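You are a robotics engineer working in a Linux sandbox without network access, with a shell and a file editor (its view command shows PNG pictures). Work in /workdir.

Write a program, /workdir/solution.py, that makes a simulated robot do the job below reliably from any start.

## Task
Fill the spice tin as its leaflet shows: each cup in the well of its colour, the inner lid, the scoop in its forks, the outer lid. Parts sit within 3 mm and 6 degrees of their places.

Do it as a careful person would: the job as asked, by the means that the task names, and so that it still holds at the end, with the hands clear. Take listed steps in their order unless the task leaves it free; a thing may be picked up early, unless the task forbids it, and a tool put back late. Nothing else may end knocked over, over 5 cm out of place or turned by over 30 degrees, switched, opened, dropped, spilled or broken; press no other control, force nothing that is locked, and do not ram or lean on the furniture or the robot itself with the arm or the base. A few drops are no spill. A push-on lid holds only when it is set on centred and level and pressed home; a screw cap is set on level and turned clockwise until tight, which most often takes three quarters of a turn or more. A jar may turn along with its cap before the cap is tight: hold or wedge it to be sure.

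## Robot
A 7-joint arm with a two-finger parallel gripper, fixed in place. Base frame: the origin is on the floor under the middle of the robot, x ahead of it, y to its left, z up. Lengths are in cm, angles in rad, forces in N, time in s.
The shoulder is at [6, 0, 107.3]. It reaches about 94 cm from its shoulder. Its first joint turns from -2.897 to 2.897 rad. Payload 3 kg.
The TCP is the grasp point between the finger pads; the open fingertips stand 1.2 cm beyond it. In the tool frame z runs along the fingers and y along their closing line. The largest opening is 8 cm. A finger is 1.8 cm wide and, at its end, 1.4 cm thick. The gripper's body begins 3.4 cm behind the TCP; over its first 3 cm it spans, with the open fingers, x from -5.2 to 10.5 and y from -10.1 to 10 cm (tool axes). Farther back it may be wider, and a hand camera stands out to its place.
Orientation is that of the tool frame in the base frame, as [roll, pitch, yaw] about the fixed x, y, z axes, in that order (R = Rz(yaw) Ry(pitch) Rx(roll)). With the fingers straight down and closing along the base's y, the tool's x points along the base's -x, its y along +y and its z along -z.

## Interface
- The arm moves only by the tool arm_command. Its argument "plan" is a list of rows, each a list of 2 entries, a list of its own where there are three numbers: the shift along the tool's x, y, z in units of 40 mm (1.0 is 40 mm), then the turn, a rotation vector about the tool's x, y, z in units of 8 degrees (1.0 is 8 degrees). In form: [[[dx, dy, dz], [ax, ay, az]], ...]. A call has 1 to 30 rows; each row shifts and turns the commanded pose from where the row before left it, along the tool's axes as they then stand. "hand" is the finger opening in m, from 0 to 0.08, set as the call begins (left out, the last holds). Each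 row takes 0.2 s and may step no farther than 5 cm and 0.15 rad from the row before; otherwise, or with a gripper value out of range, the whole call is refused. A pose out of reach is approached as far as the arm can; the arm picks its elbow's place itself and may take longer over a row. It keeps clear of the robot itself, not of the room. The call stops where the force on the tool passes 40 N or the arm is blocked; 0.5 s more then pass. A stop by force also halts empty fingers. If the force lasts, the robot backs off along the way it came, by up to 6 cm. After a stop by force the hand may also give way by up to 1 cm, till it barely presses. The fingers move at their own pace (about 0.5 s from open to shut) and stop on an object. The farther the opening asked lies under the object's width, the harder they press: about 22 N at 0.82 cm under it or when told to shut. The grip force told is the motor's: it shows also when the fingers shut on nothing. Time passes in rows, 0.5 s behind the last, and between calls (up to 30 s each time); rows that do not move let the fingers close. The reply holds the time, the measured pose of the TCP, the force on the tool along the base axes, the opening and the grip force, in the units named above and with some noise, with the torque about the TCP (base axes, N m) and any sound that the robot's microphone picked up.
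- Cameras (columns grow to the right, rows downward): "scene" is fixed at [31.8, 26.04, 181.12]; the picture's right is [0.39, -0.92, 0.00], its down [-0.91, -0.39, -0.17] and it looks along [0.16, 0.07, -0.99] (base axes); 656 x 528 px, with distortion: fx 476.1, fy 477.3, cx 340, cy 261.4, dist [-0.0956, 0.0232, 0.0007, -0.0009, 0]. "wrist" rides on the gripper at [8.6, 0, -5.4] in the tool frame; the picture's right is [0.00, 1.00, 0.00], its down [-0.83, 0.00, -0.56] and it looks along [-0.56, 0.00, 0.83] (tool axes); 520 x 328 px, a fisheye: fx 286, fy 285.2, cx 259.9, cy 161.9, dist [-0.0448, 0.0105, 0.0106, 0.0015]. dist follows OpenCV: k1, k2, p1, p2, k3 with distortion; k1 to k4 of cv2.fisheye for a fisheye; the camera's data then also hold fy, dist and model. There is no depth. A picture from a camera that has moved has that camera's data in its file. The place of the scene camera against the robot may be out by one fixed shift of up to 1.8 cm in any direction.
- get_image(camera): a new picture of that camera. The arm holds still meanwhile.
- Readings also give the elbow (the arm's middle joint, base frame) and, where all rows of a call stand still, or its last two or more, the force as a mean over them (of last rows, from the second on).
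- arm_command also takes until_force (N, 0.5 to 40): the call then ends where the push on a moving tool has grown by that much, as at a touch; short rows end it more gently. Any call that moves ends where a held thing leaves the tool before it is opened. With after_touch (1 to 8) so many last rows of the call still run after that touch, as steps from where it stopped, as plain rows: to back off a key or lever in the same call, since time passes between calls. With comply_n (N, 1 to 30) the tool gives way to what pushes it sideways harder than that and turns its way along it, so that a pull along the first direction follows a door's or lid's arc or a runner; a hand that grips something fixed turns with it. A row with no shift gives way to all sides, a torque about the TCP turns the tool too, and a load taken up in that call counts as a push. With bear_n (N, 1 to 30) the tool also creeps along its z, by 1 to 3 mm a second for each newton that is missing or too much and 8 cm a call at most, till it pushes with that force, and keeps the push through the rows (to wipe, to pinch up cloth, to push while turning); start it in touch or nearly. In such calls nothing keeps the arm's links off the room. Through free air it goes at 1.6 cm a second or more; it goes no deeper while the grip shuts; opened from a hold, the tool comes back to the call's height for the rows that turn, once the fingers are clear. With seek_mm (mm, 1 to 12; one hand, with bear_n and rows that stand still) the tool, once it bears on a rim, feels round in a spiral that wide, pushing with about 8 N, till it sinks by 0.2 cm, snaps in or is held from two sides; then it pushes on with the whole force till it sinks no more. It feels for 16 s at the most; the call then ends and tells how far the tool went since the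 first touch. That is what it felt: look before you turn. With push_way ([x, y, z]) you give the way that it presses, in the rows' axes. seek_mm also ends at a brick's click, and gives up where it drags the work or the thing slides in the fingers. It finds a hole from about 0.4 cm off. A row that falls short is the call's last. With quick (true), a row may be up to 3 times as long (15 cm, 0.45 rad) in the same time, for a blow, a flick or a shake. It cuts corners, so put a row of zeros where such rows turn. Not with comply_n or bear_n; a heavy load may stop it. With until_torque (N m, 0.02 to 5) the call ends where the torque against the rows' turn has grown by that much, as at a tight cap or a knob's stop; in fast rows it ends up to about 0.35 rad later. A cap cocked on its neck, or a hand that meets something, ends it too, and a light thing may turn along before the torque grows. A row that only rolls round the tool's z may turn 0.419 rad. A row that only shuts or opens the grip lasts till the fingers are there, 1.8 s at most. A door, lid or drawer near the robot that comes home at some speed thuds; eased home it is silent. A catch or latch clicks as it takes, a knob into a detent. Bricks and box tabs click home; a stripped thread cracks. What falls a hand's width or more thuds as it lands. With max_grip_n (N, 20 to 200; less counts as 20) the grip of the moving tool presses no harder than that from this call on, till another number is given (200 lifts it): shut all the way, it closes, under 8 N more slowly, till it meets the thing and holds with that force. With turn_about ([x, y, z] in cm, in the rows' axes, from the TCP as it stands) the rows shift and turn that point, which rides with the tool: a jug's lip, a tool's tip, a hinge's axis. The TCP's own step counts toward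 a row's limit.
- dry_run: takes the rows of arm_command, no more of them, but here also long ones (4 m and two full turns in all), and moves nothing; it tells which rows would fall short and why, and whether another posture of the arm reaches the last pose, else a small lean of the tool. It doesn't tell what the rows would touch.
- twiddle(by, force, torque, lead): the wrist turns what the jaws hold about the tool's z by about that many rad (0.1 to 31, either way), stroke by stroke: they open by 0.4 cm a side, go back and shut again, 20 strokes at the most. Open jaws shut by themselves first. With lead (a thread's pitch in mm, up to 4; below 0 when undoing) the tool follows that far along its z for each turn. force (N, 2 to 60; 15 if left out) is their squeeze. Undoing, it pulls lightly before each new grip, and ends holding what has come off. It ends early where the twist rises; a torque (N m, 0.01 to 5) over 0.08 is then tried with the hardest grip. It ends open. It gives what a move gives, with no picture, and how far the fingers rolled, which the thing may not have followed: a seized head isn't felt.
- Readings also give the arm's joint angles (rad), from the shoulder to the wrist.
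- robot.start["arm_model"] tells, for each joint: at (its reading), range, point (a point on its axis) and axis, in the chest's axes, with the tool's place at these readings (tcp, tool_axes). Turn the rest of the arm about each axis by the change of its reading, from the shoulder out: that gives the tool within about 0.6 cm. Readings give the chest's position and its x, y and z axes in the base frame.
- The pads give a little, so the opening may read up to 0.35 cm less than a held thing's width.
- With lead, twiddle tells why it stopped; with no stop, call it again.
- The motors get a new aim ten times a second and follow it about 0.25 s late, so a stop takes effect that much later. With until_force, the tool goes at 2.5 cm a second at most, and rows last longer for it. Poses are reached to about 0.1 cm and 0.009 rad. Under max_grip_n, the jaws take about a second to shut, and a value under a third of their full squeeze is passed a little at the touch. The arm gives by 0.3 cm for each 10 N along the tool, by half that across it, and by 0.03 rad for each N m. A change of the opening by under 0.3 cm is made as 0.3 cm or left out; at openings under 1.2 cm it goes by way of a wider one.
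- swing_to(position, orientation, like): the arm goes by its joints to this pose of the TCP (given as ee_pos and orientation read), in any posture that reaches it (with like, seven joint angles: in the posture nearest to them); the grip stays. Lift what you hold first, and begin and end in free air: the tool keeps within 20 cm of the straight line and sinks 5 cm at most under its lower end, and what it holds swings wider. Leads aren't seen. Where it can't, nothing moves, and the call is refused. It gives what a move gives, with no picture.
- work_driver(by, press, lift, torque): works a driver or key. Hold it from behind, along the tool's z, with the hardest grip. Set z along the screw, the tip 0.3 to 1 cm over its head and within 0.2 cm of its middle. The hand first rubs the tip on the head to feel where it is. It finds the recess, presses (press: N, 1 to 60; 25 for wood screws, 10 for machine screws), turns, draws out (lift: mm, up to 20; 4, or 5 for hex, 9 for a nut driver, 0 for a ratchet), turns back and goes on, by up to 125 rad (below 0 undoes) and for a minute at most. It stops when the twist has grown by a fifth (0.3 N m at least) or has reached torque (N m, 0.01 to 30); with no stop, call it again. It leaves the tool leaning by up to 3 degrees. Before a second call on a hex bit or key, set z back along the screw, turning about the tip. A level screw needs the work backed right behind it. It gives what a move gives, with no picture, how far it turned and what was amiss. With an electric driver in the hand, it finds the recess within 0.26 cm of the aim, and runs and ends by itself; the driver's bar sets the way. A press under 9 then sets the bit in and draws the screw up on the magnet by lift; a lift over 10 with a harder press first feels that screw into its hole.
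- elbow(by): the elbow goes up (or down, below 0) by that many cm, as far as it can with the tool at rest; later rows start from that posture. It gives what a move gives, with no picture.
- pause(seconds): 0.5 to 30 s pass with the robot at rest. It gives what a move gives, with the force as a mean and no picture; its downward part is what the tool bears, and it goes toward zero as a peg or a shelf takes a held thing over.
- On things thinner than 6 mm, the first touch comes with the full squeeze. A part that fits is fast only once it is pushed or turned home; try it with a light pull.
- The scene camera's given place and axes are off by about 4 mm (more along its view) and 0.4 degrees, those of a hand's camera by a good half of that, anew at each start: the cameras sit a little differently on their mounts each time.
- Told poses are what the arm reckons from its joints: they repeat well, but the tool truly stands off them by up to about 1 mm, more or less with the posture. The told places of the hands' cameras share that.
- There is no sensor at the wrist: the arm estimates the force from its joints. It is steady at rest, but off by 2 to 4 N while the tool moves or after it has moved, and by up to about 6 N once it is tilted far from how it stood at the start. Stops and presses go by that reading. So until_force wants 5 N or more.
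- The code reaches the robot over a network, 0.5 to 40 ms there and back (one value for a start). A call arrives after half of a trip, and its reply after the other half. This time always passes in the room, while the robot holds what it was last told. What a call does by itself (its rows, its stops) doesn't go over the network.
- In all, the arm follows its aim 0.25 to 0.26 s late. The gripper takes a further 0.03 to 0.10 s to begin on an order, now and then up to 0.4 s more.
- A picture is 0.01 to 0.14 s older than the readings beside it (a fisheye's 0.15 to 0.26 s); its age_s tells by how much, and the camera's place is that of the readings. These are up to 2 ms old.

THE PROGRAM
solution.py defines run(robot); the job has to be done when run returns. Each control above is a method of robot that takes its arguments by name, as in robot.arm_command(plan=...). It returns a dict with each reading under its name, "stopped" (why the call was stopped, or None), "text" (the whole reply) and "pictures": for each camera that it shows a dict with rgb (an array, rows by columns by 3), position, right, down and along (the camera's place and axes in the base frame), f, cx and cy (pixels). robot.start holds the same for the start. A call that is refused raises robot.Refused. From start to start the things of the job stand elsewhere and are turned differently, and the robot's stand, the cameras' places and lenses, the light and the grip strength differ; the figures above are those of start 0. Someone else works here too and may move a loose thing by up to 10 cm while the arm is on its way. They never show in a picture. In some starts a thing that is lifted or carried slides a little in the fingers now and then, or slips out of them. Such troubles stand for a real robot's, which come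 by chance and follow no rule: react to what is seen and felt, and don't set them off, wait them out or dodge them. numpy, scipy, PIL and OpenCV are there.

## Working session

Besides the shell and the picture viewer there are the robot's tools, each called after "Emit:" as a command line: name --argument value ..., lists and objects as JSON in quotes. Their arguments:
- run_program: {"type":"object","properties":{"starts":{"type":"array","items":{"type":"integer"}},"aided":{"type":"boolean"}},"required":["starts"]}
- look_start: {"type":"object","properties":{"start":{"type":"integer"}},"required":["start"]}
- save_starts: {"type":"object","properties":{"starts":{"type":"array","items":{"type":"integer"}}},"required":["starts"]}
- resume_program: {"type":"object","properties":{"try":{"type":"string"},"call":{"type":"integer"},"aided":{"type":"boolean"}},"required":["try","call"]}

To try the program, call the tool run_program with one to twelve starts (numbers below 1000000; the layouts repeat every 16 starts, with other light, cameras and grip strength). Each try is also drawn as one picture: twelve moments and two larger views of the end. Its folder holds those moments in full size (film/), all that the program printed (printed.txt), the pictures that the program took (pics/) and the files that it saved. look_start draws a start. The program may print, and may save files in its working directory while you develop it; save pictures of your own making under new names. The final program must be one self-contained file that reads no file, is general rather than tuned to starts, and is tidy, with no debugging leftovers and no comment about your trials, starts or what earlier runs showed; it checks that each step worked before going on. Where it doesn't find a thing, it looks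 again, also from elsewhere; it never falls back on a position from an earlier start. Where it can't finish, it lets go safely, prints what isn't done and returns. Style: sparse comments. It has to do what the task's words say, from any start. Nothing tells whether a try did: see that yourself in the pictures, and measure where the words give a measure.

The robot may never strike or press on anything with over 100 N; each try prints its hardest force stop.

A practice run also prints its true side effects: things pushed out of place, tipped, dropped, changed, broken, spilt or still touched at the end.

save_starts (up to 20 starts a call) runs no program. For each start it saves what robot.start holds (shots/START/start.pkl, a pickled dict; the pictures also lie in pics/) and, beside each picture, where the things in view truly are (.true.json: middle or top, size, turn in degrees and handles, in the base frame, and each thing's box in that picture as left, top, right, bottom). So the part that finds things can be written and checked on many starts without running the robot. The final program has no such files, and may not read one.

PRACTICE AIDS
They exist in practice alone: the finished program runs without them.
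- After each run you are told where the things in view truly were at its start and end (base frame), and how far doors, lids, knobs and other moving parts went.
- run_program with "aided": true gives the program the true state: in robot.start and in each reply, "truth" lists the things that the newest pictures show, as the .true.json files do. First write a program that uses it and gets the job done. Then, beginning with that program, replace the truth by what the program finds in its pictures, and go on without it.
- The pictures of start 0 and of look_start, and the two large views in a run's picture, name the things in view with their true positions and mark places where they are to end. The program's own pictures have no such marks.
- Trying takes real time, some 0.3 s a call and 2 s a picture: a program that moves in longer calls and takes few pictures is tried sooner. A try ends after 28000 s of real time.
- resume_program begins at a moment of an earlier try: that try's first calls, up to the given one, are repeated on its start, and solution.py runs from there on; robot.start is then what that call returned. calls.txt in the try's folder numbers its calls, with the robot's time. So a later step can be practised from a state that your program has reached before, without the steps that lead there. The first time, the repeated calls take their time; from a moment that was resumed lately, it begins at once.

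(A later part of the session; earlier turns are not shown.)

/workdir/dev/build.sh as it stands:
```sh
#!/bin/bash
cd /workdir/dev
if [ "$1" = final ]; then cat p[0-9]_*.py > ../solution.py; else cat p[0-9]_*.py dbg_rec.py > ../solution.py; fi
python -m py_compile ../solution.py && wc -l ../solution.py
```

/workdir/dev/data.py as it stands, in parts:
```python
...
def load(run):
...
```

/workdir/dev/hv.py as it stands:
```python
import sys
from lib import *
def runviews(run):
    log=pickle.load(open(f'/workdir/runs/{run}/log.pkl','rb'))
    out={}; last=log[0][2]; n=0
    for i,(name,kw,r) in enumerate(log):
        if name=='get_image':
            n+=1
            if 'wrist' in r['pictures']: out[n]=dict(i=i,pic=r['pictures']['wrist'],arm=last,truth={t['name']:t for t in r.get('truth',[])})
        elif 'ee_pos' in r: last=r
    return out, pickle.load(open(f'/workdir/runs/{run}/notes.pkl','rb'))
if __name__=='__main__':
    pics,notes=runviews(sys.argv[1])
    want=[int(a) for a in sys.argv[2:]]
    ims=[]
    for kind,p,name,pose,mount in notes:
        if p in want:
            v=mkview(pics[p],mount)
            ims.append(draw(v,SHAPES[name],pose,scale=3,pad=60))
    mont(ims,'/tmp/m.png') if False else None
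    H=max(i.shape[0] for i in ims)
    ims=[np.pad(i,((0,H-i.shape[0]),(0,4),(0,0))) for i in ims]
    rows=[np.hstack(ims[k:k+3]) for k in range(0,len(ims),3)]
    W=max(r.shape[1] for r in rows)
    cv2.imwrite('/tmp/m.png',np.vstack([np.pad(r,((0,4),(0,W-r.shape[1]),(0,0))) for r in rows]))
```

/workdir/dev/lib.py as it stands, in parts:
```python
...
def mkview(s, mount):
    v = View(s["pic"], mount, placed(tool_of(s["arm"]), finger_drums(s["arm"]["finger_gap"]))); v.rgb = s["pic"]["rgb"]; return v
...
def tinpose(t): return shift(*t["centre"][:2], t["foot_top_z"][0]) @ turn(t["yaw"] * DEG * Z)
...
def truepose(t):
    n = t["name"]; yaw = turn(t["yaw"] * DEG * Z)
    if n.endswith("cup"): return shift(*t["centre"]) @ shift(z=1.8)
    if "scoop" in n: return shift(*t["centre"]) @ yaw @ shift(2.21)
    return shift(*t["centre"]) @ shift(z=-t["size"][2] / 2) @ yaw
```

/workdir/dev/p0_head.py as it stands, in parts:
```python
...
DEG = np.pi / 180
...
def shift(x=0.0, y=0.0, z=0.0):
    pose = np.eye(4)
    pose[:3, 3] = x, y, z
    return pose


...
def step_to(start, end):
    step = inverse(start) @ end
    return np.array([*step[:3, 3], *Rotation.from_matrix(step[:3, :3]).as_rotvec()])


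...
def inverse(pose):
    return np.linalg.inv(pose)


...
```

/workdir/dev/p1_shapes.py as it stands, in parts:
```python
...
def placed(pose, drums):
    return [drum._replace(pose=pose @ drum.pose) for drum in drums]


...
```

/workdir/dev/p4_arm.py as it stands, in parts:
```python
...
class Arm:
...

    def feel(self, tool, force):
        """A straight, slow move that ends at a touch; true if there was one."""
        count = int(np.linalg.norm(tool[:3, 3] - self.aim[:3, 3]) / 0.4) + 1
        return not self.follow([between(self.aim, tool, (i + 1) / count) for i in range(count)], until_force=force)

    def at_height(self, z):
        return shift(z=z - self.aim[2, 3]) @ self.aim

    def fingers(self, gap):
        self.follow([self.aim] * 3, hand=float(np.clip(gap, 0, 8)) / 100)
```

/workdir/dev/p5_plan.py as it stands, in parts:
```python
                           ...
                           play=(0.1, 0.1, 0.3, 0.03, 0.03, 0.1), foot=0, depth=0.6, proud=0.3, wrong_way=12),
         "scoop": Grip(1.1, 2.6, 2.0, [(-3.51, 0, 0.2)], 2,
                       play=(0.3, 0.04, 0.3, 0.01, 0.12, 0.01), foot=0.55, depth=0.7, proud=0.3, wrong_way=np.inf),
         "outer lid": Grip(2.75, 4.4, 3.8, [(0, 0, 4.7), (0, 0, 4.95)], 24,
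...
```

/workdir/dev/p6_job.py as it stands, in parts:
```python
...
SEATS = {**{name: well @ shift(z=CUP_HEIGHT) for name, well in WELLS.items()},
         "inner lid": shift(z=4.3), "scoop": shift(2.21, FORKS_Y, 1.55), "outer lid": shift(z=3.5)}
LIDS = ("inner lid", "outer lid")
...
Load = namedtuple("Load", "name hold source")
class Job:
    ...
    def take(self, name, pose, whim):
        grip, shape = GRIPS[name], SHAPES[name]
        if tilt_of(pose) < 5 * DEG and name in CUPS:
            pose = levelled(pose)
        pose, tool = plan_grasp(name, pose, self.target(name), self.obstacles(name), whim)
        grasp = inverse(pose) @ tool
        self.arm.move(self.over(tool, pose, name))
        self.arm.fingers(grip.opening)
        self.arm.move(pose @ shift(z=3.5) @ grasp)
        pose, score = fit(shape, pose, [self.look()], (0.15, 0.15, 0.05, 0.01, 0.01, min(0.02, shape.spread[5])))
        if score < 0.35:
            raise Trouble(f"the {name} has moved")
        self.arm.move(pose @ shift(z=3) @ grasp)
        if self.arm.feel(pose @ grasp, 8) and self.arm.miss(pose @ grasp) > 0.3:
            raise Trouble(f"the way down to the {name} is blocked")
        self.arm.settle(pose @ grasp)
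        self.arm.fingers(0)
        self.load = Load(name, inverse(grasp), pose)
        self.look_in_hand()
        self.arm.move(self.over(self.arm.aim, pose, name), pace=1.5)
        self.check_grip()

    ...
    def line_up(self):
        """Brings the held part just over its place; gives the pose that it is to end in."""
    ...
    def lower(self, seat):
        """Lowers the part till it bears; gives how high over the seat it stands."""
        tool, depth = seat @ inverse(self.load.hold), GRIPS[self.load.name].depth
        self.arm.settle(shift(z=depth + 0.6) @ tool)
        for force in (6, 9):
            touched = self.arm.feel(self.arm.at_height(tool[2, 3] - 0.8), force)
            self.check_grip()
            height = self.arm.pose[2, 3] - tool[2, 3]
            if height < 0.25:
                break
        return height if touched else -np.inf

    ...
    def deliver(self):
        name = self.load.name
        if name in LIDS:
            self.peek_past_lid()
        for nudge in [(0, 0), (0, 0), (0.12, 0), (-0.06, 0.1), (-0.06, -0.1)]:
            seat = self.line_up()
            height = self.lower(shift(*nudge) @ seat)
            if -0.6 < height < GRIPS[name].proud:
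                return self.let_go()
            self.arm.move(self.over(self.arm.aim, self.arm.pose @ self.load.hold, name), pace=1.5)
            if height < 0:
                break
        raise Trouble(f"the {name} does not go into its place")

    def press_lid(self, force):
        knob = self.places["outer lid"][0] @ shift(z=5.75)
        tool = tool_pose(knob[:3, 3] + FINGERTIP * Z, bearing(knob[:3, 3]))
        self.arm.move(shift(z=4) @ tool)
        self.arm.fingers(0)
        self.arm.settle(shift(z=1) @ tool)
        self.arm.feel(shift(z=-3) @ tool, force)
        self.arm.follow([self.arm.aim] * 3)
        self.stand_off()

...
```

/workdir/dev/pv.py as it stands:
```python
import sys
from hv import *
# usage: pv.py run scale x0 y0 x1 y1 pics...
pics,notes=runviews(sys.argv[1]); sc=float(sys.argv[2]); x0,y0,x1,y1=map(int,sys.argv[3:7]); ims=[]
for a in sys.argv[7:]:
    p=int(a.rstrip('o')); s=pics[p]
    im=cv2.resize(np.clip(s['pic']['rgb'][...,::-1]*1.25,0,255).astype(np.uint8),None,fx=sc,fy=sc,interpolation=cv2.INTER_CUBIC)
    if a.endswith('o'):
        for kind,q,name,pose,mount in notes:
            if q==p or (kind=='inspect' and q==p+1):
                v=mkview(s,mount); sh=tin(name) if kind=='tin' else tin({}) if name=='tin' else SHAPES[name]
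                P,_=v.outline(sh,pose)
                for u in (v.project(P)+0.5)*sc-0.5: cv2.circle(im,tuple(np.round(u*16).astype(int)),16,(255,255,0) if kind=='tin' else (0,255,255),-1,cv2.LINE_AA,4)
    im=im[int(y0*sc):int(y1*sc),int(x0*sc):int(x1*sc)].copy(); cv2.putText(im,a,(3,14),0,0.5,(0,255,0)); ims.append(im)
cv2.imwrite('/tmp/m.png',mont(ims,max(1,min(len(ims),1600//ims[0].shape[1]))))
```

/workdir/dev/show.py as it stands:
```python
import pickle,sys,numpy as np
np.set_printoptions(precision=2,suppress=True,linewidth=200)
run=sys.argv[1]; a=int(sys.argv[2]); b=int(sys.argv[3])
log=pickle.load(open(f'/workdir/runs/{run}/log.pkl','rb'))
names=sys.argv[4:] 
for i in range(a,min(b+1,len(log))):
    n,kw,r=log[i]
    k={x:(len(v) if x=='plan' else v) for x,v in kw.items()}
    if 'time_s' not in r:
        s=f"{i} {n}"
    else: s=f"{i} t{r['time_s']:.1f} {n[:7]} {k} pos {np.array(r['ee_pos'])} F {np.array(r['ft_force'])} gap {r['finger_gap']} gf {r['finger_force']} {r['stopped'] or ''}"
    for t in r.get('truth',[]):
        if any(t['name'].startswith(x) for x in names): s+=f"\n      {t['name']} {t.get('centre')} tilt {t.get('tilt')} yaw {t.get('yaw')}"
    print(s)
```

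```bash
cd /workdir/dev && cat > t28.py <<'E'
from hv import *
np.set_printoptions(precision=2, suppress=True, linewidth=200)
for run in ('010_start0','010_start6'):
    pics,notes=runviews(run); mount=notes[0][4]
    for i,(kind,p,nm,pose,_) in enumerate(notes):
        if kind=='tin' and notes[i-1][0]=='hand' and notes[i+1][0]=='hand' and notes[i+1][1]==p+1 and notes[i-1][2] not in LIDS:
            out=f"{run[-6:]} p{p} {notes[i-1][2][:6]}"
            cur=pose
            for j,q in ((i-1,p),(i+1,p+1)):
                s=pics[q]; v=mkview(s,mount); v.blockers+=placed(notes[j][3],SHAPES[notes[j][2]].drums)
                cur,sc=fit(tin(nm),cur,[v],(0.3,0.3,0.05,0.003,0.003,0.02))
                name=notes[j][2]
                if name=='scoop':
                    t=s['truth'].get('inner lid')
                    est=cur@nm['inner lid']@SEATS['scoop']@shift(-3.51)
                    tr=truepose(t)@SEATS['scoop']@shift(-3.51)
                else:
                    t=s['truth'].get('round spice tin')
                    if t is None: continue
                    est=cur@SEATS[name]; tr=tinpose(t)@SEATS[name]
                e=step_to(tr,est); out+=f" | {e[:3]} {e[5]/DEG:.1f} sc {sc:.2f}"
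            print(out)
E
python t28.py
```

```text
start0 p15 turmer | [ 0.08 -0.07  0.02] 0.2 sc 0.67 | [ 0.11 -0.1  -0.03] 0.2 sc 0.69
start0 p23 chilli | [ 0.13 -0.03  0.02] 0.2 sc 0.68 | [ 0.11 -0.06  0.04] 0.0 sc 0.58
start0 p31 salt c | [-0.07 -0.   -0.01] 0.3 sc 0.70 | [-0.11 -0.01 -0.03] 0.3 sc 0.67
start0 p39 mustar | [-0.03  0.12 -0.02] 0.2 sc 0.73 | [-0.03  0.12 -0.01] 0.2 sc 0.70
start0 p47 cardam | [ 0.09 -0.07 -0.04] 0.1 sc 0.69 | [ 0.07 -0.07 -0.04] 0.1 sc 0.67
start0 p55 cumin  | [-0.1   0.03 -0.04] -0.2 sc 0.55 | [-0.12  0.04 -0.03] 0.1 sc 0.58
start0 p63 rose p | [0.06 0.01 0.03] 0.3 sc 0.68 | [0.07 0.01 0.03] 0.4 sc 0.67
start0 p91 scoop | [ 0.12 -0.1  -0.08] 0.5 sc 0.62 | [ 0.08 -0.08 -0.07] 0.2 sc 0.58
start0 p93 scoop | [ 0.11 -0.1  -0.03] 0.4 sc 0.63 | [ 0.1  -0.11 -0.02] 0.3 sc 0.59
start0 p100 scoop | [ 0.02 -0.03  0.  ] 0.3 sc 0.60 | [ 0.04 -0.02 -0.03] 0.4 sc 0.57
start0 p112 scoop | [ 0.05 -0.02 -0.03] 0.3 sc 0.63 | [ 0.05 -0.03 -0.03] 0.3 sc 0.58
start0 p114 scoop | [ 0.14 -0.06 -0.04] 0.5 sc 0.62 | [ 0.13 -0.04 -0.02] 0.5 sc 0.58
start0 p116 scoop | [ 0.12 -0.03 -0.03] 0.4 sc 0.63 | [ 0.12 -0.06 -0.02] 0.2 sc 0.59
start0 p118 scoop | [ 0.16 -0.06 -0.02] 0.5 sc 0.63 | [ 0.12 -0.03 -0.03] 0.3 sc 0.61
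start0 p125 scoop | [ 0.13 -0.04 -0.03] 0.4 sc 0.62 | [ 0.12 -0.06 -0.01] 0.3 sc 0.59
start0 p127 scoop | [ 0.15 -0.06 -0.03] 0.3 sc 0.62 | [ 0.14 -0.07 -0.05] 0.3 sc 0.61
start0 p129 scoop | [ 0.18 -0.05 -0.05] 0.4 sc 0.65 | [ 0.18 -0.08 -0.05] 0.3 sc 0.64
start0 p131 scoop | [ 0.13 -0.   -0.03] 0.4 sc 0.66 | [ 0.1   0.   -0.04] 0.5 sc 0.62
start6 p15 turmer | [-0.    0.03  0.07] 0.4 sc 0.67 | [-0.03  0.05  0.02] 0.4 sc 0.68
start6 p28 chilli | [0.01 0.05 0.03] 0.5 sc 0.69 | [ 0.01  0.06 -0.02] 0.4 sc 0.68
start6 p36 salt c | [ 0.1  -0.    0.02] 0.7 sc 0.70 | [ 0.09 -0.02  0.01] 0.5 sc 0.61
start6 p44 mustar | [-0.03  0.02  0.04] 0.4 sc 0.75 | [ 0.01 -0.    0.03] 0.2 sc 0.75
start6 p52 cardam | [0.06 0.02 0.03] 0.5 sc 0.70 | [0.05 0.01 0.03] 0.5 sc 0.61
start6 p60 cumin  | [ 0.07 -0.    0.05] 0.8 sc 0.60 | [ 0.04 -0.07  0.03] 0.3 sc 0.58
start6 p68 rose p | [-0.04  0.04 -0.02] 0.4 sc 0.64 | [-0.06  0.07 -0.02] 0.3 sc 0.66
start6 p95 scoop | [-0.1  -0.   -0.01] -0.0 sc 0.61 | [-0.1  -0.02  0.02] 0.0 sc 0.60
start6 p102 scoop | [-0.05 -0.04 -0.02] 0.1 sc 0.61 | [-0.04 -0.04 -0.  ] -0.0 sc 0.59
start6 p109 scoop | [-0.04  0.01 -0.03] 0.7 sc 0.58 | [-0.05  0.04 -0.01] 0.1 sc 0.59
start6 p116 scoop | [-0.04  0.04 -0.03] 0.0 sc 0.56 | [-0.05  0.05  0.01] -0.0 sc 0.59
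start6 p118 scoop | [-0.04  0.04 -0.01] 0.0 sc 0.61 | [-0.03  0.02 -0.01] 0.1 sc 0.57
start6 p120 scoop | [ 0.01  0.04 -0.01] 0.1 sc 0.59 | [-0.01  0.03 -0.01] 0.1 sc 0.58
```

```bash
cd /workdir/dev && python - <<'E'
import re
def sub(f,a,b):
    s=open(f).read(); assert s.count(a)==1,(f,a,s.count(a)); open(f,'w').write(s.replace(a,b))
sub('p5_plan.py','[(-3.51, 0, 0.2)], 2,\n                       play=(0.3, 0.04, 0.3, 0.01, 0.12, 0.01), foot=0.55, depth=0.7, proud=0.3,','[(-3.49, 0, 0.4)], 2,\n                       play=(0.02, 0.04, 0.3, 0.01, 0.12, 0.01), foot=0.55, depth=0.7, proud=0.35,')
sub('p6_job.py','shift(2.21, FORKS_Y, 1.55)','shift(2.19, FORKS_Y, 1.57)')
sub('p6_job.py','"inner lid": shift(z=4.3)','"inner lid": shift(z=4.25)')
sub('p4_arm.py','''    def feel(self, tool, force):
        """A straight, slow move that ends at a touch; true if there was one."""
        count = int(np.linalg.norm(tool[:3, 3] - self.aim[:3, 3]) / 0.4) + 1''','''    def feel(self, tool, force, stride=0.4):
        """A straight, slow move that ends at a touch; true if there was one."""
        count = int(np.linalg.norm(tool[:3, 3] - self.aim[:3, 3]) / stride) + 1''')
sub('p6_job.py','self.arm.at_height(tool[2, 3] - 0.8), force)','self.arm.at_height(tool[2, 3] - 0.8), force, stride=0.15)')
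sub('p6_job.py','''        self.arm.fingers(0)
        self.load = Load(name, inverse(grasp), pose)''','''        hold = inverse(grasp)
        hold[[0, 2], 3] = (inverse(self.arm.pose) @ pose)[[0, 2], 3]
        self.arm.fingers(0)
        self.load = Load(name, hold, pose)''')
sub('p6_job.py','''[(0, 0), (0, 0), (0.12, 0), (-0.06, 0.1), (-0.06, -0.1)]:
            seat = self.line_up()
            height = self.lower(shift(*nudge) @ seat)''','''[(0, 0), (0, 0), (0, 0.12), (0, -0.12), (0.12, 0), (-0.12, 0)]:
            seat = self.line_up()
            height = self.lower(seat @ shift(*nudge))''')
sub('p6_job.py','self.arm.feel(shift(z=-3) @ tool, force)','self.arm.feel(shift(z=-3) @ tool, force, stride=0.15)')
E
./build.sh
```

```text
1027 ../solution.py
```

Emit:
run_program --starts '[1,3,6,7]' --aided true

```text
start 1: the program ran to its end; ended at 924 s after 503 calls; force stops 0; side effects: none; picture: runs/013_start1/film.png
truly, at the start (base frame, cm): round spice tin middle [59.7, 49.6, 76.4], turned -45.0 degrees; turmeric cup middle [54.4, 24.7, 76.3], turned 99.0 degrees; chilli cup middle [22.6, 50.7, 76.4], turned 37.0 degrees; cardamom cup middle [65.4, 14.2, 76.6], turned 106.0 degrees; salt cup middle [20.5, 59.7, 76.6], turned -33.0 degrees; cumin cup middle [74.8, 45.1, 76.3], turned -20.0 degrees; mustard seed cup middle [38.8, 50.0, 76.6], turned -154.0 degrees; rose petal cup middle [70.9, 21.4, 76.6], turned -45.0 degrees; inner lid middle [47.3, 65.7, 76.0], turned 138.0 degrees; wooden spice scoop middle [33.8, 59.1, 75.9], turned -46.0 degrees; outer lid middle [79.8, 30.3, 77.7], turned -45.0 degrees
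truly, at the end (base frame, cm): round spice tin middle [59.7, 49.6, 76.4], turned -45.0 degrees; inner lid middle [59.7, 49.6, 79.4], turned -45.0 degrees; wooden spice scoop middle [56.3, 46.3, 79.8], turned -44.0 degrees; outer lid middle [80.2, 30.4, 77.7], turned -46.0 degrees; spice board middle [74.6, 25.1, 74.4], turned -45.0 degrees; spice tin leaflet middle [76.8, 74.0, 87.3], turned -41.0 degrees; spice board middle [36.5, 62.1, 74.7], turned -46.0 degrees
Trying again: the tin had moved.
Trying again: the tin had moved.
Trying again: the tin had moved.
Trying again: the tin had moved.
Trying again: the tin had moved.
Trying again: the tin had moved.
Stopped: the outer lid could not be put in its place. Not done: outer lid.
cpu 54.7 pics 141 calls 504

start 3: the program ran to its end; ended at 579 s after 324 calls; force stops 0; side effects: none; picture: runs/013_start3/film.png
truly, at the start (base frame, cm): round spice tin middle [43.6, 48.7, 76.4], turned -134.0 degrees; turmeric cup middle [54.3, 31.4, 76.6], turned -127.0 degrees; chilli cup middle [15.0, 55.8, 76.6], turned -66.0 degrees; cardamom cup middle [55.9, 39.9, 76.3], turned 12.0 degrees; salt cup middle [19.3, 48.1, 76.6], turned -147.0 degrees; cumin cup middle [56.9, 12.0, 76.6], turned -83.0 degrees; mustard seed cup middle [27.3, 54.6, 76.6], turned -168.0 degrees; rose petal cup middle [47.8, 27.6, 76.6], turned 172.0 degrees; inner lid middle [30.3, 80.3, 76.0], turned 137.0 degrees; wooden spice scoop middle [22.0, 63.2, 75.9], turned -43.0 degrees; outer lid middle [72.9, 34.2, 77.7], turned -127.0 degrees; spice board middle [64.0, 28.6, 74.4], turned -45.0 degrees; spice board middle [24.6, 66.3, 74.7], turned -43.0 degrees
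truly, at the end (base frame, cm): round spice tin middle [43.7, 48.8, 76.4], turned -134.0 degrees; inner lid middle [43.7, 48.8, 79.4], turned -133.0 degrees; wooden spice scoop middle [22.0, 63.2, 75.9], turned -43.0 degrees; outer lid middle [72.9, 34.2, 77.7], turned -127.0 degrees; spice board middle [64.0, 28.6, 74.4], turned -45.0 degrees; spice board middle [24.6, 66.3, 74.7], turned -43.0 degrees; spice tin leaflet middle [66.5, 73.8, 87.3], turned -43.0 degrees
Trying again: a move was stopped (stopped in row 10: the held thing left the tool; the commanded pose is now the measured one).
Also: the mustard seed cup is not in the fingers.
Trying again: a place is out of sight.
Trying again: a place is out of sight.
Trying again: a place is out of sight.
Trying again: a place is out of sight.
Trying again: a place is out of sight.
Trying again: a place is out of sight.
Stopped: the scoop could not be put in its place. Not done: scoop, outer lid.
cpu 37.2 pics 90 calls 325

start 6: the program ran to its end; ended at 670 s after 362 calls; force stops 0; side effects: none; picture: runs/013_start6/film.png
truly, at the start (base frame, cm): round spice tin middle [49.6, 39.2, 76.4], turned 63.0 degrees; turmeric cup middle [60.2, 23.9, 76.6], turned -48.0 degrees; chilli cup middle [29.2, 56.4, 76.6], turned -43.0 degrees; cardamom cup middle [71.9, 14.5, 76.6], turned 71.0 degrees; salt cup middle [26.3, 63.1, 76.6], turned 156.0 degrees; cumin cup middle [65.3, 18.1, 76.6], turned -48.0 degrees; mustard seed cup middle [14.8, 60.2, 75.8], turned 176.0 degrees; rose petal cup middle [70.8, 22.9, 76.6], turned -48.0 degrees; inner lid middle [42.8, 71.1, 76.0], turned -43.0 degrees; wooden spice scoop middle [35.2, 62.5, 75.9], turned -43.0 degrees; outer lid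 middle [88.6, 32.4, 77.6], turned 133.0 degrees; red tiffin tin middle [5.4, 76.4, 76.3], turned -45.0 degrees; tiffin lid middle [16.4, 72.7, 75.4], turned 135.0 degrees
truly, at the end (base frame, cm): round spice tin middle [49.5, 39.3, 76.4], turned 63.0 degrees; inner lid middle [49.5, 39.2, 79.4], turned 63.0 degrees; wooden spice scoop middle [53.7, 37.1, 79.8], turned 63.0 degrees; outer lid middle [88.6, 32.4, 77.6], turned 133.0 degrees; spice board middle [74.7, 26.4, 74.4], turned -48.0 degrees
Trying again: the mustard seed cup has moved.
Trying again: a move fell short.
Trying again: a move fell short.
Trying again: a move fell short.
Trying again: a move fell short.
Trying again: a move fell short.
Trying again: a move fell short.
Stopped: the outer lid could not be put in its place. Not done: outer lid.
cpu 43.2 pics 102 calls 363

start 7: the program ran to its end; ended at 873 s after 472 calls; force stops 0; side effects: none; picture: runs/013_start7/film.png
truly, at the start (base frame, cm): round spice tin middle [49.9, 47.0, 76.4], turned -45.0 degrees; turmeric cup middle [51.0, 18.2, 76.6], turned -148.0 degrees; chilli cup middle [12.0, 57.5, 76.3], turned 179.0 degrees; cardamom cup middle [63.6, 41.2, 76.2], turned 63.0 degrees; salt cup middle [25.6, 42.3, 76.3], turned -70.0 degrees; cumin cup middle [59.3, 25.0, 76.6], turned 20.0 degrees; mustard seed cup middle [26.6, 52.9, 76.6], turned 35.0 degrees; rose petal cup middle [54.4, 31.7, 76.3], turned 177.0 degrees; inner lid middle [36.6, 70.3, 76.0], turned 50.0 degrees; wooden spice scoop middle [27.3, 61.5, 75.9], turned -49.0 degrees; outer lid middle [76.4, 29.6, 77.7], turned -34.0 degrees; spice board middle [67.5, 25.1, 74.4], turned -45.0 degrees; spice board middle [30.2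, 64.3, 74.7], turned -49.0 degrees
truly, at the end (base frame, cm): round spice tin middle [49.9, 47.0, 76.4], turned -45.0 degrees; inner lid middle [49.8, 47.0, 79.4], turned -45.0 degrees; wooden spice scoop middle [46.4, 43.8, 79.8], turned -44.0 degrees; outer lid middle [74.2, 30.7, 77.7], turned -38.0 degrees; spice board middle [67.5, 25.1, 74.4], turned -45.0 degrees; spice tin leaflet middle [72.5, 67.1, 87.3], turned -44.0 degrees; spice board middle [30.2, 64.3, 74.7], turned -49.0 degrees
Trying again: a move was stopped (stopped in row 24: the held thing left the tool; the commanded pose is now the measured one).
Also: the outer lid is not in the fingers.
Trying again: a move was stopped (stopped in row 8: the held thing left the tool; the commanded pose is now the measured one).
Also: the outer lid is not in the fingers.
Trying again: the tin had moved.
Trying again: the tin had moved.
Trying again: the tin had moved.
Trying again: the tin had moved.
Stopped: the outer lid could not be put in its place. Not done: outer lid.
cpu 54.2 pics 138 calls 473
```

```bash
cd /workdir/runs && for s in 1 7 6; do echo == $s; sed -n '/inspect scoop/,$p' 013_start$s/debug.txt | head -26 | cut -c1-190; done; echo == 3; grep -n -B2 -A6 "left the tool" 013_start3/debug.txt | cut -c1-190; tail -12 013_start3/debug.txt | head -5; grep -B3 "has moved" 013_start6/debug.txt | cut -c1-190
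```

```text
== 1
[274 p81] inspect scoop true [33.8, 59.1, 75.9] err [-0.03  0.01  0.05] tilt 1.2/0 dyaw 0.6 score 0.71
[274 p81]   grasp scoop [-3.49  0.    1.  ] lean 1 twist 69 stretch 57.4
[283 p83]   hand tool in part [-3.52 -0.08  1.02] rot [  -0.35   -0.42 -179.83] score 0.65 gap 1.10 true [33.8, 59.2, 76.0] err [ 0.09 -0.01 -0.06] tilt 0.9/0 dyaw 0.2
[284 p83]   took scoop gap 1.10 last look 0.65
[286 p84]   hand tool in part [-3.52 -0.08  1.04] rot [  -0.17   -0.73 -179.86] score 0.73 gap 1.10 true [56.2, 46.2, 83.1] err [0.14 0.   0.03] tilt 0.3/1 dyaw 0.2
[286 p84]   tin true [59.7, 49.6, 76.4] err [-0.07  0.02 -0.04] tilt 0.2/0 dyaw 0.5 score 0.65
[288 p85]   hand tool in part [-3.52 -0.11  1.02] rot [  -0.22   -0.93 -179.88] score 0.70 gap 1.10 true [56.3, 46.2, 81.7] err [ 0.07  0.07 -0.04] tilt 0.4/1 dyaw 0.2
[291 p85]   lower height 0.13 twist 92 stretch 59.6 off [0.07 0.04] F [0.2, -0.8, 0.7]
[299 p87] inspect scoop true [56.3, 46.3, 79.8] err [0.02 0.01 0.02] tilt 1.8/0 dyaw 0.6 score 0.63
[299 p87]   tin true [59.7, 49.6, 76.4] err [-0.12 -0.01  0.03] tilt 0.1/0 dyaw 0.4 score 0.44
[299 p87]   in place True [-0.03  0.05  0.04] [ 1.78 -0.23  1.21]
[303 p89] inspect outer lid true [79.8, 30.3, 77.7] err [0.03 0.1  0.04] tilt 0.3/0 score 0.76
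[303 p89]   grasp outer lid [-0.04  0.    5.3 ] lean 4 twist -7 stretch 69.8
[312 p91]   hand tool in part [-0.09  0.03  5.34] rot [ 0.16 -4.2  -0.01] score 0.58 gap 2.74 true [79.9, 30.3, 77.7] err [-0.05  0.02 -0.01] tilt 0.3/0
[313 p91]   took outer lid gap 2.74 last look 0.57
[314 p92]   hand tool in part [-0.06  0.03  5.32] rot [ 0.07 -3.98 -0.  ] score 0.49 gap 2.74 true [79.9, 30.3, 85.4] err [-0.06  0.05 -0.03] tilt 0.5/0
[316 p93]   hand tool in part [-0.08  0.07  5.31] rot [ 0.08 -4.15 -0.  ] score 0.63 gap 2.74 true [49.3, 40.0, 89.9] err [-0.02  0.01  0.04] tilt 0.0/0
[316 p93]   tin NONE score 0.00
[319 p94]   hand tool in part [-0.06  0.05  5.33] rot [ 0.08 -4.07 -0.  ] score 0.49 gap 2.74 true [79.8, 30.4, 85.3] err [-0.02 -0.04  0.04] tilt 0.5/0
[323 p94]   lower height 0.06 twist -7 stretch 69.8 off [0.01 0.01] F [0.1, 1.0, -2.5]
[331 p96] inspect tin true [59.7, 49.6, 76.4] err [-0.1  -0.    0.05] tilt 0.3/0 dyaw 0.8 score 0.48
[338 p98] inspect outer lid true [79.9, 30.3, 77.7] err [-0.06  0.09  0.02] tilt 0.3/0 score 0.72
[338 p98]   grasp outer lid [-0.04  0.    5.3 ] lean 4 twist 8 stretch 69.9
[347 p100]   hand tool in part [-0.09  0.01  5.3 ] rot [-0.31 -4.05  0.01] score 0.56 gap 2.76 true [79.9, 30.3, 77.7] err [-0.05  0.04 -0.  ] tilt 0.3/0
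[348 p100]   took outer lid gap 2.76 last look 0.55
[349 p101]   hand tool in part [-0.1   0.03  5.3 ] rot [-0.36 -4.14  0.01] score 0.52 gap 2.76 true [79.8, 30.3, 85.4] err [ 0.    0.03 -0.02] tilt 0.1/0
== 7
[274 p86] inspect scoop true [27.3, 61.5, 75.9] err [ 0.01 -0.08  0.  ] tilt 1.0/0 dyaw -0.0 score 0.72
[274 p86]   grasp scoop [-3.49  0.    1.  ] lean 1 twist 59 stretch 57.6
[283 p88]   hand tool in part [-3.52 -0.03  1.  ] rot [ -0.5    0.14 179.97] score 0.63 gap 1.12 true [27.3, 61.5, 76.0] err [ 0.09 -0.05 -0.04] tilt 0.6/0 dyaw 0.0
[284 p88]   took scoop gap 1.12 last look 0.62
[286 p89]   hand tool in part [-3.52 -0.07  1.04] rot [ -0.49   0.34 179.85] score 0.69 gap 1.12 true [46.4, 43.8, 83.0] err [0.08 0.01 0.01] tilt 0.3/1 dyaw 0.0
[286 p89]   tin true [49.9, 47.0, 76.4] err [-0.13  0.09  0.01] tilt 0.3/0 dyaw 0.2 score 0.59
[288 p90]   hand tool in part [-3.52 -0.07  1.03] rot [ -0.2    0.46 179.51] score 0.69 gap 1.12 true [46.4, 43.8, 81.6] err [0.07 0.   0.02] tilt 0.1/0 dyaw -0.3
[290 p90]   lower height 0.13 twist 87 stretch 51.0 off [ 0.05 -0.01] F [-0.2, 0.8, 3.6]
[298 p92] inspect scoop true [46.4, 43.8, 79.8] err [-0.03 -0.   -0.01] tilt 2.2/0 dyaw 0.3 score 0.69
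[298 p92]   tin true [49.9, 47.0, 76.4] err [-0.14  0.03  0.02] tilt 0.2/0 dyaw 0.1 score 0.50
[298 p92]   in place True [-0.04  0.06  0.06] [ 2.16 -0.21  1.37]
[302 p94] inspect outer lid true [76.4, 29.6, 77.7] err [-0.02  0.05 -0.  ] tilt 0.1/0 score 0.77
[302 p94]   grasp outer lid [ 0.  -0.   5.3] lean 0 twist 7 stretch 67.8
[311 p96]   hand tool in part [-0.05 -0.02  5.27] rot [ 0.11  0.07 -0.  ] score 0.61 gap 2.74 true [76.5, 29.7, 77.7] err [-0.01 -0.07 -0.03] tilt 0.1/0
[312 p96]   took outer lid gap 2.74 last look 0.61
[313 p97]   hand tool in part [-0.04  0.01  5.29] rot [ 0.11 -0.1   0.  ] score 0.60 gap 2.74 true [76.5, 29.6, 85.4] err [-0.07  0.01 -0.01] tilt 0.1/0
[315 p98]   hand tool in part [-0.07  0.01  5.31] rot [ 0.  -0.2  0. ] score 0.65 gap 2.74 true [40.3, 36.8, 90.0] err [-0.07  0.02 -0.08] tilt 0.1/0
[315 p98]   tin NONE score 0.00
[317 p98] SOUND ['stopped in row 24: the held thing left the tool; the commanded pose is now the measured one']
[324 p100] inspect outer lid true [74.1, 31.0, 77.7] err [-0.06  0.02 -0.02] tilt 0.0/0 score 0.79
[324 p100]   grasp outer lid [0.  0.  5.3] lean 0 twist 20 stretch 66.3
[334 p102]   hand tool in part [0.01 0.03 5.28] rot [-0.16 -0.18 -0.  ] score 0.62 gap 2.74 true [74.1, 31.0, 77.7] err [-0.   -0.03 -0.04] tilt 0.2/0
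[335 p102] SOUND ['stopped in row 8: the held thing left the tool; the commanded pose is now the measured one']
[335 p102] TROUBLE in take a move was stopped (stopped in row 8: the held thing left the tool; the commanded pose is now the measured one)
[342 p104] inspect outer lid true [74.2, 30.9, 77.7] err [-0.06 -0.02 -0.01] tilt 0.1/0 score 0.77
[342 p104]   grasp outer lid [ 0.  -0.   5.3] lean 0 twist -39 stretch 66.3
== 6
[284 p84] inspect scoop true [35.2, 62.5, 75.9] err [ 0.02 -0.05  0.01] tilt 1.5/0 dyaw 0.8 score 0.72
[284 p84]   grasp scoop [-3.14 -0.    0.89] lean 36 twist -107 stretch 59.0
[293 p86]   hand tool in part [-3.11  0.02  0.94] rot [-0.14 35.59  0.3 ] score 0.67 gap 1.12 true [35.2, 62.4, 76.0] err [-0.01  0.05 -0.1 ] tilt 1.5/0 dyaw 0.8
[294 p86]   took scoop gap 1.12 last look 0.66
[296 p87]   hand tool in part [-3.12  0.02  0.91] rot [-0.17 35.4   0.4 ] score 0.69 gap 1.12 true [53.8, 37.2, 83.0] err [-0.05 -0.04 -0.  ] tilt 0.3/1 dyaw 0.6
[296 p87]   tin true [49.5, 39.3, 76.4] err [-0.01 -0.07 -0.04] tilt 0.4/0 dyaw 0.3 score 0.57
[298 p88]   hand tool in part [-3.09  0.05  0.97] rot [-0.17 37.53  0.66] score 0.62 gap 1.12 true [53.7, 37.1, 81.6] err [ 0.03 -0.01 -0.01] tilt 2.4/1 dyaw 0.4
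[300 p88]   lower height 0.03 twist 25 stretch 64.2 off [0.09 0.07] F [0.8, 0.5, 0.5]
[308 p90] inspect scoop true [53.7, 37.1, 79.8] err [ 0.02  0.01 -0.04] tilt 1.6/0 dyaw 0.4 score 0.74
[308 p90]   tin true [49.5, 39.3, 76.4] err [ 0.02 -0.07 -0.05] tilt 0.3/0 dyaw 0.7 score 0.59
[308 p90]   in place True [ 0.02 -0.01  0.07] [-0.02 -1.55 -0.16]
[312 p92] inspect outer lid true [88.6, 32.4, 77.6] err [-0.05 -0.03  0.06] tilt 4.8/5 score 0.69
[312 p92]   grasp outer lid [0.39 0.   5.41] lean 35 twist 174 stretch 71.1
[314 p92] TROUBLE in take a move fell short
[321 p94] inspect outer lid true [88.6, 32.4, 77.6] err [-0.    0.04  0.01] tilt 4.6/5 score 0.71
[321 p94]   grasp outer lid [0.39 0.   5.41] lean 35 twist 174 stretch 71.1
[323 p94] TROUBLE in take a move fell short
[330 p96] inspect outer lid true [88.6, 32.4, 77.6] err [-0.02  0.03  0.02] tilt 4.6/5 score 0.71
[330 p96]   grasp outer lid [ 0.39 -0.    5.41] lean 35 twist 174 stretch 71.1
[332 p96] TROUBLE in take a move fell short
[339 p98] inspect outer lid true [88.6, 32.4, 77.6] err [-0.    0.05  0.01] tilt 4.6/5 score 0.71
[339 p98]   grasp outer lid [ 0.39 -0.    5.41] lean 35 twist 188 stretch 71.2
[341 p98] TROUBLE in take a move fell short
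[348 p100] inspect outer lid true [88.6, 32.4, 77.6] err [-0.    0.03  0.  ] tilt 4.6/5 score 0.71
[348 p100]   grasp outer lid [ 0.39 -0.    5.41] lean 36 twist 188 stretch 71.2
[350 p100] TROUBLE in take a move fell short
== 3
37-[116 p39]   grasp mustard seed cup [ 0.  -0.  -0.4] lean 0 twist 6 stretch 50.5
38-[125 p41]   hand tool in part [-0.03  0.02 -0.4 ] rot [ 0.14  0.28 -0.  ] score 0.64 gap 4.55 true [27.4, 54.6, 76.6] err [ 0.01 -0.07 -0.04] tilt 0.3/0
39:[126 p41] SOUND ['stopped in row 10: the held thing left the tool; the commanded pose is now the measured one']
40:[126 p41] TROUBLE in take a move was stopped (stopped in row 10: the held thing left the tool; the commanded pose is now the measured one)
41-[137 p45] inspect mustard seed cup true [32.6, 52.1, 75.8] err [ 0.01 -0.04  0.02] tilt 1.7/180 score 0.49
42-[137 p45]   grasp mustard seed cup [-0.   0.  -0.4] lean 0 twist -63 stretch 50.6
43-[146 p47]   hand tool in part [ 0.24  0.02 -0.53] rot [-0.04  1.59 -0.  ] score 0.48 gap 4.50 true [32.6, 52.1, 75.8] err [-0.21 -0.08  0.07] tilt 1.7/180
44-[147 p47]   took mustard seed cup gap 4.50 last look 0.43
45-[149 p48]   hand tool in part [ 0.2   0.05 -0.51] rot [-0.1   1.35 -0.  ] score 0.40 gap 4.50 true [41.8, 54.5, 84.3] err [ 0.15 -0.29  0.02] tilt 0.1/178
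46-[149 p48]   tin true [43.6, 48.6, 76.4] err [ 0.1   0.09 -0.03] tilt 0.3/0 dyaw 0.7 score 0.71
[292 p87]   hand tool in part [-0.03  0.26  2.42] rot [ 13.51 -16.76  74.25] score 0.70 gap 1.94 true [35.0, 37.8, 88.2] err [ 0.04 -0.02 -0.04] tilt 0.3/0 dyaw 0.6
[292 p87]   tin true [43.7, 48.8, 76.4] err [-0.07  0.03 -0.02] tilt 0.2/0 dyaw 0.7 score 0.53
[296 p88]   hand tool in part [-0.05  0.25  2.59] rot [ 14.   -17.29  76.48] score 0.71 gap 1.94 true [43.6, 48.7, 81.1] err [ 0.01  0.03 -0.07] tilt 0.6/1 dyaw -0.5
[298 p88]   lower height -0.06 twist 97 stretch 54.5 off [ 0.01 -0.01] F [-1.8, -2.1, 3.8]
[306 p90] inspect inner lid true [43.7, 48.8, 79.4] err [-0.01 -0.01  0.02] tilt 0.3/0 dyaw -0.6 score 0.59
[108 p34]   in place True [0.03 0.04 0.01] [ -1.24   2.83 176.35]
[112 p36] inspect mustard seed cup true [14.8, 60.2, 75.8] err [ 0.06  0.01 -0.05] tilt 1.3/0 score 0.67
[112 p36]   grasp mustard seed cup [ 0.  -0.  -0.4] lean 0 twist -7 stretch 52.9
[116 p37] TROUBLE in take the mustard seed cup has moved
```

```bash
cd /workdir/dev && python - <<'E'
import pickle,numpy as np
log=pickle.load(open('/workdir/runs/013_start6/log.pkl','rb'))
for i in (311,313,314): print(i,log[i][0],len(log[i][1].get('plan',[])),log[i][2]['text'][:900],'\n')
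print(log[0][2]['arm_model'])
E
python show.py 013_start3 124 134 mustard; python pv.py 013_start1 1.5 0 0 520 328 92 93 95o 96o
```

```text
311 arm_command 17 time_s: 582.6
ee_pos: [84.39, 25.89, 90.46]
orientation: [-3.14, 0.244, -2.155]
ft_force: [1.1, 2.1, 0.2]
mean force: [1.03, 2.08, 0.25]
ft_torque: [-0.15, -0.14, -0.06]
finger_gap: 7.98
finger_force: 0.2
joint angles: [0.152, 1.054, 0.264, 0.929, -0.084, 0.988, -0.684]
elbow: [36.71, 6.91, 116.0]
joints allow a turn about the tool's z of: [2.967, -3.142]
chest position: [0.01, -0.01, 107.3]
chest axes: [[1.0, 0.0, 0.0], [0.0, 1.0, 0.0], [0.0, 0.0, 1.0]] 

313 arm_command 30 time_s: 584.9
ee_pos: [84.6, 26.34, 90.2]
orientation: [-3.14, 0.173, -1.955]
ft_force: [1.2, 0.4, -0.9]
ft_torque: [0.0, -0.18, -0.07]
finger_gap: 7.98
finger_force: 0.1
joint angles: [0.216, 1.267, 0.264, 0.513, -0.122, 1.265, -0.874]
elbow: [37.3, 9.09, 109.19]
out of reach, approached as far as the arm can: row 6 (row 6: the arm is stretched; short by 0.4 cm and 0.087 rad)
joints allow a turn about the tool's z of: [2.967, -2.793]
chest position: [0.01, -0.01, 107.3]
chest axes: [[1.0, 0.0, 0.0], [0.0, 1.0, 0.0], [0.0, 0.0, 1.0]] 

314 arm_command 1 time_s: 585.6
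ee_pos: [84.61, 26.33, 90.22]
orientation: [-3.14, 0.173, -1.955]
ft_force: [1.2, 0.4, -0.9]
mean force: [1.22, 0.33, -0.87]
ft_torque: [-0.01, -0.18, -0.08]
finger_gap: 7.98
finger_force: 0.1
joint angles: [0.216, 1.265, 0.264, 0.515, -0.122, 1.264, -0.873]
elbow: [37.3, 9.09, 109.19]
joints allow a turn about the tool's z of: [2.967, -2.793]
chest position: [0.01, -0.01, 107.3]
chest axes: [[1.0, 0.0, 0.0], [0.0, 1.0, 0.0], [0.0, 0.0, 1.0]] 

{'at': [0.80198, -0.17645, 0.92677, 2.30663, 0.17331, 0.94981, 1.61967], 'range': [[-2.86234, 2.86234], [-1.72788, 1.72788], [-2.86234, 2.86234], [0.10472, 3.03687], [-2.86234, 2.86234], [-0.57596, 3.12414], [-3.64774, 2.07694]], 'point': [[6.0, 0.0, 0.0], [6.0, 0.0, 0.0], [2.14, -3.99, 31.11], [0.79, 4.11, 31.98], [-2.38, 39.94, 16.21], [-2.38, 39.94, 16.21], [-2.8, 48.71, 5.5]], 'axis': [[0.0, 0.0, 1.0], [-0.7188, 0.6953, 0.0], [-0.122, -0.1262, 0.9845], [-0.9789, -0.1483, -0.1404], [-0.0395, 0.8117, -0.5827], [-0.9988, -0.0487, -0.0002], [0.0002, -0.001, -1.0]], 'slides': [False, False, False, False, False, False, False], 'tcp': [-2.8, 48.7, -4.5], 'tool_axes': [[-1.0, 0.0001, -0.0002], [0.0001, 1.0, -0.001], [0.0002, -0.001, -1.0]]}
124 t232.3 arm_com {'plan': 3, 'hand': 0.0} pos [27.38 54.51 77.96] F [-2.5 -2.4  0.3] gap 4.55 gf 26.9 
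      mustard seed cup [27.4, 54.6, 76.6] tilt 0 yaw -168.0
125 get_image
      mustard seed cup [27.4, 54.6, 76.6] tilt 0 yaw -168.0
126 t234.7 arm_com {'plan': 11} pos [27.31 54.53 85.68] F [-1.2 -2.2 -0.4] gap 0.0 gf 19.8 stopped in row 10: the held thing left the tool; the commanded pose is now the measured one
      mustard seed cup [32.6, 52.1, 75.8] tilt 180 yaw -55.0
127 t236.7 arm_com {'plan': 7, 'until_force': 10} pos [27.32 54.51 88.18] F [-2.3 -2.3  0.2] gap 0.0 gf 20.9 
      mustard seed cup [32.6, 52.1, 75.8] tilt 180 yaw -55.0
128 t238.0 arm_com {'plan': 4} pos [27.32 54.5  89.02] F [-2.3 -1.2 -0.9] gap 0.0 gf 21.2 
      mustard seed cup [32.6, 52.1, 75.8] tilt 180 yaw -55.0
129 t239.5 arm_com {'plan': 3, 'hand': 0.08} pos [27.32 54.5  89.02] F [-2.2 -1.2 -1.1] gap 8.0 gf 0.0 
      mustard seed cup [32.6, 52.1, 75.8] tilt 180 yaw -55.0
130 t242.3 arm_com {'plan': 11} pos [27.08 54.39 87.63] F [-2.9 -2.   1.3] gap 8.0 gf 0.0 
      mustard seed cup [32.6, 52.1, 75.8] tilt 180 yaw -55.0
131 get_image
      mustard seed cup [32.6, 52.1, 75.8] tilt 180 yaw -55.0
132 t246.2 arm_com {'plan': 17} pos [27.36 54.25 87.64] F [-1.3 -2.1  1.2] gap 8.0 gf 0.1 
      mustard seed cup [32.6, 52.1, 75.8] tilt 180 yaw -55.0
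133 get_image
      mustard seed cup [32.6, 52.1, 75.8] tilt 180 yaw -55.0
134 t251.0 arm_com {'plan': 18} pos [32.33 51.91 86.92] F [-1.3 -1.6  2.1] gap 8.0 gf 0.0 
      mustard seed cup [32.6, 52.1, 75.8] tilt 180 yaw -55.0
```

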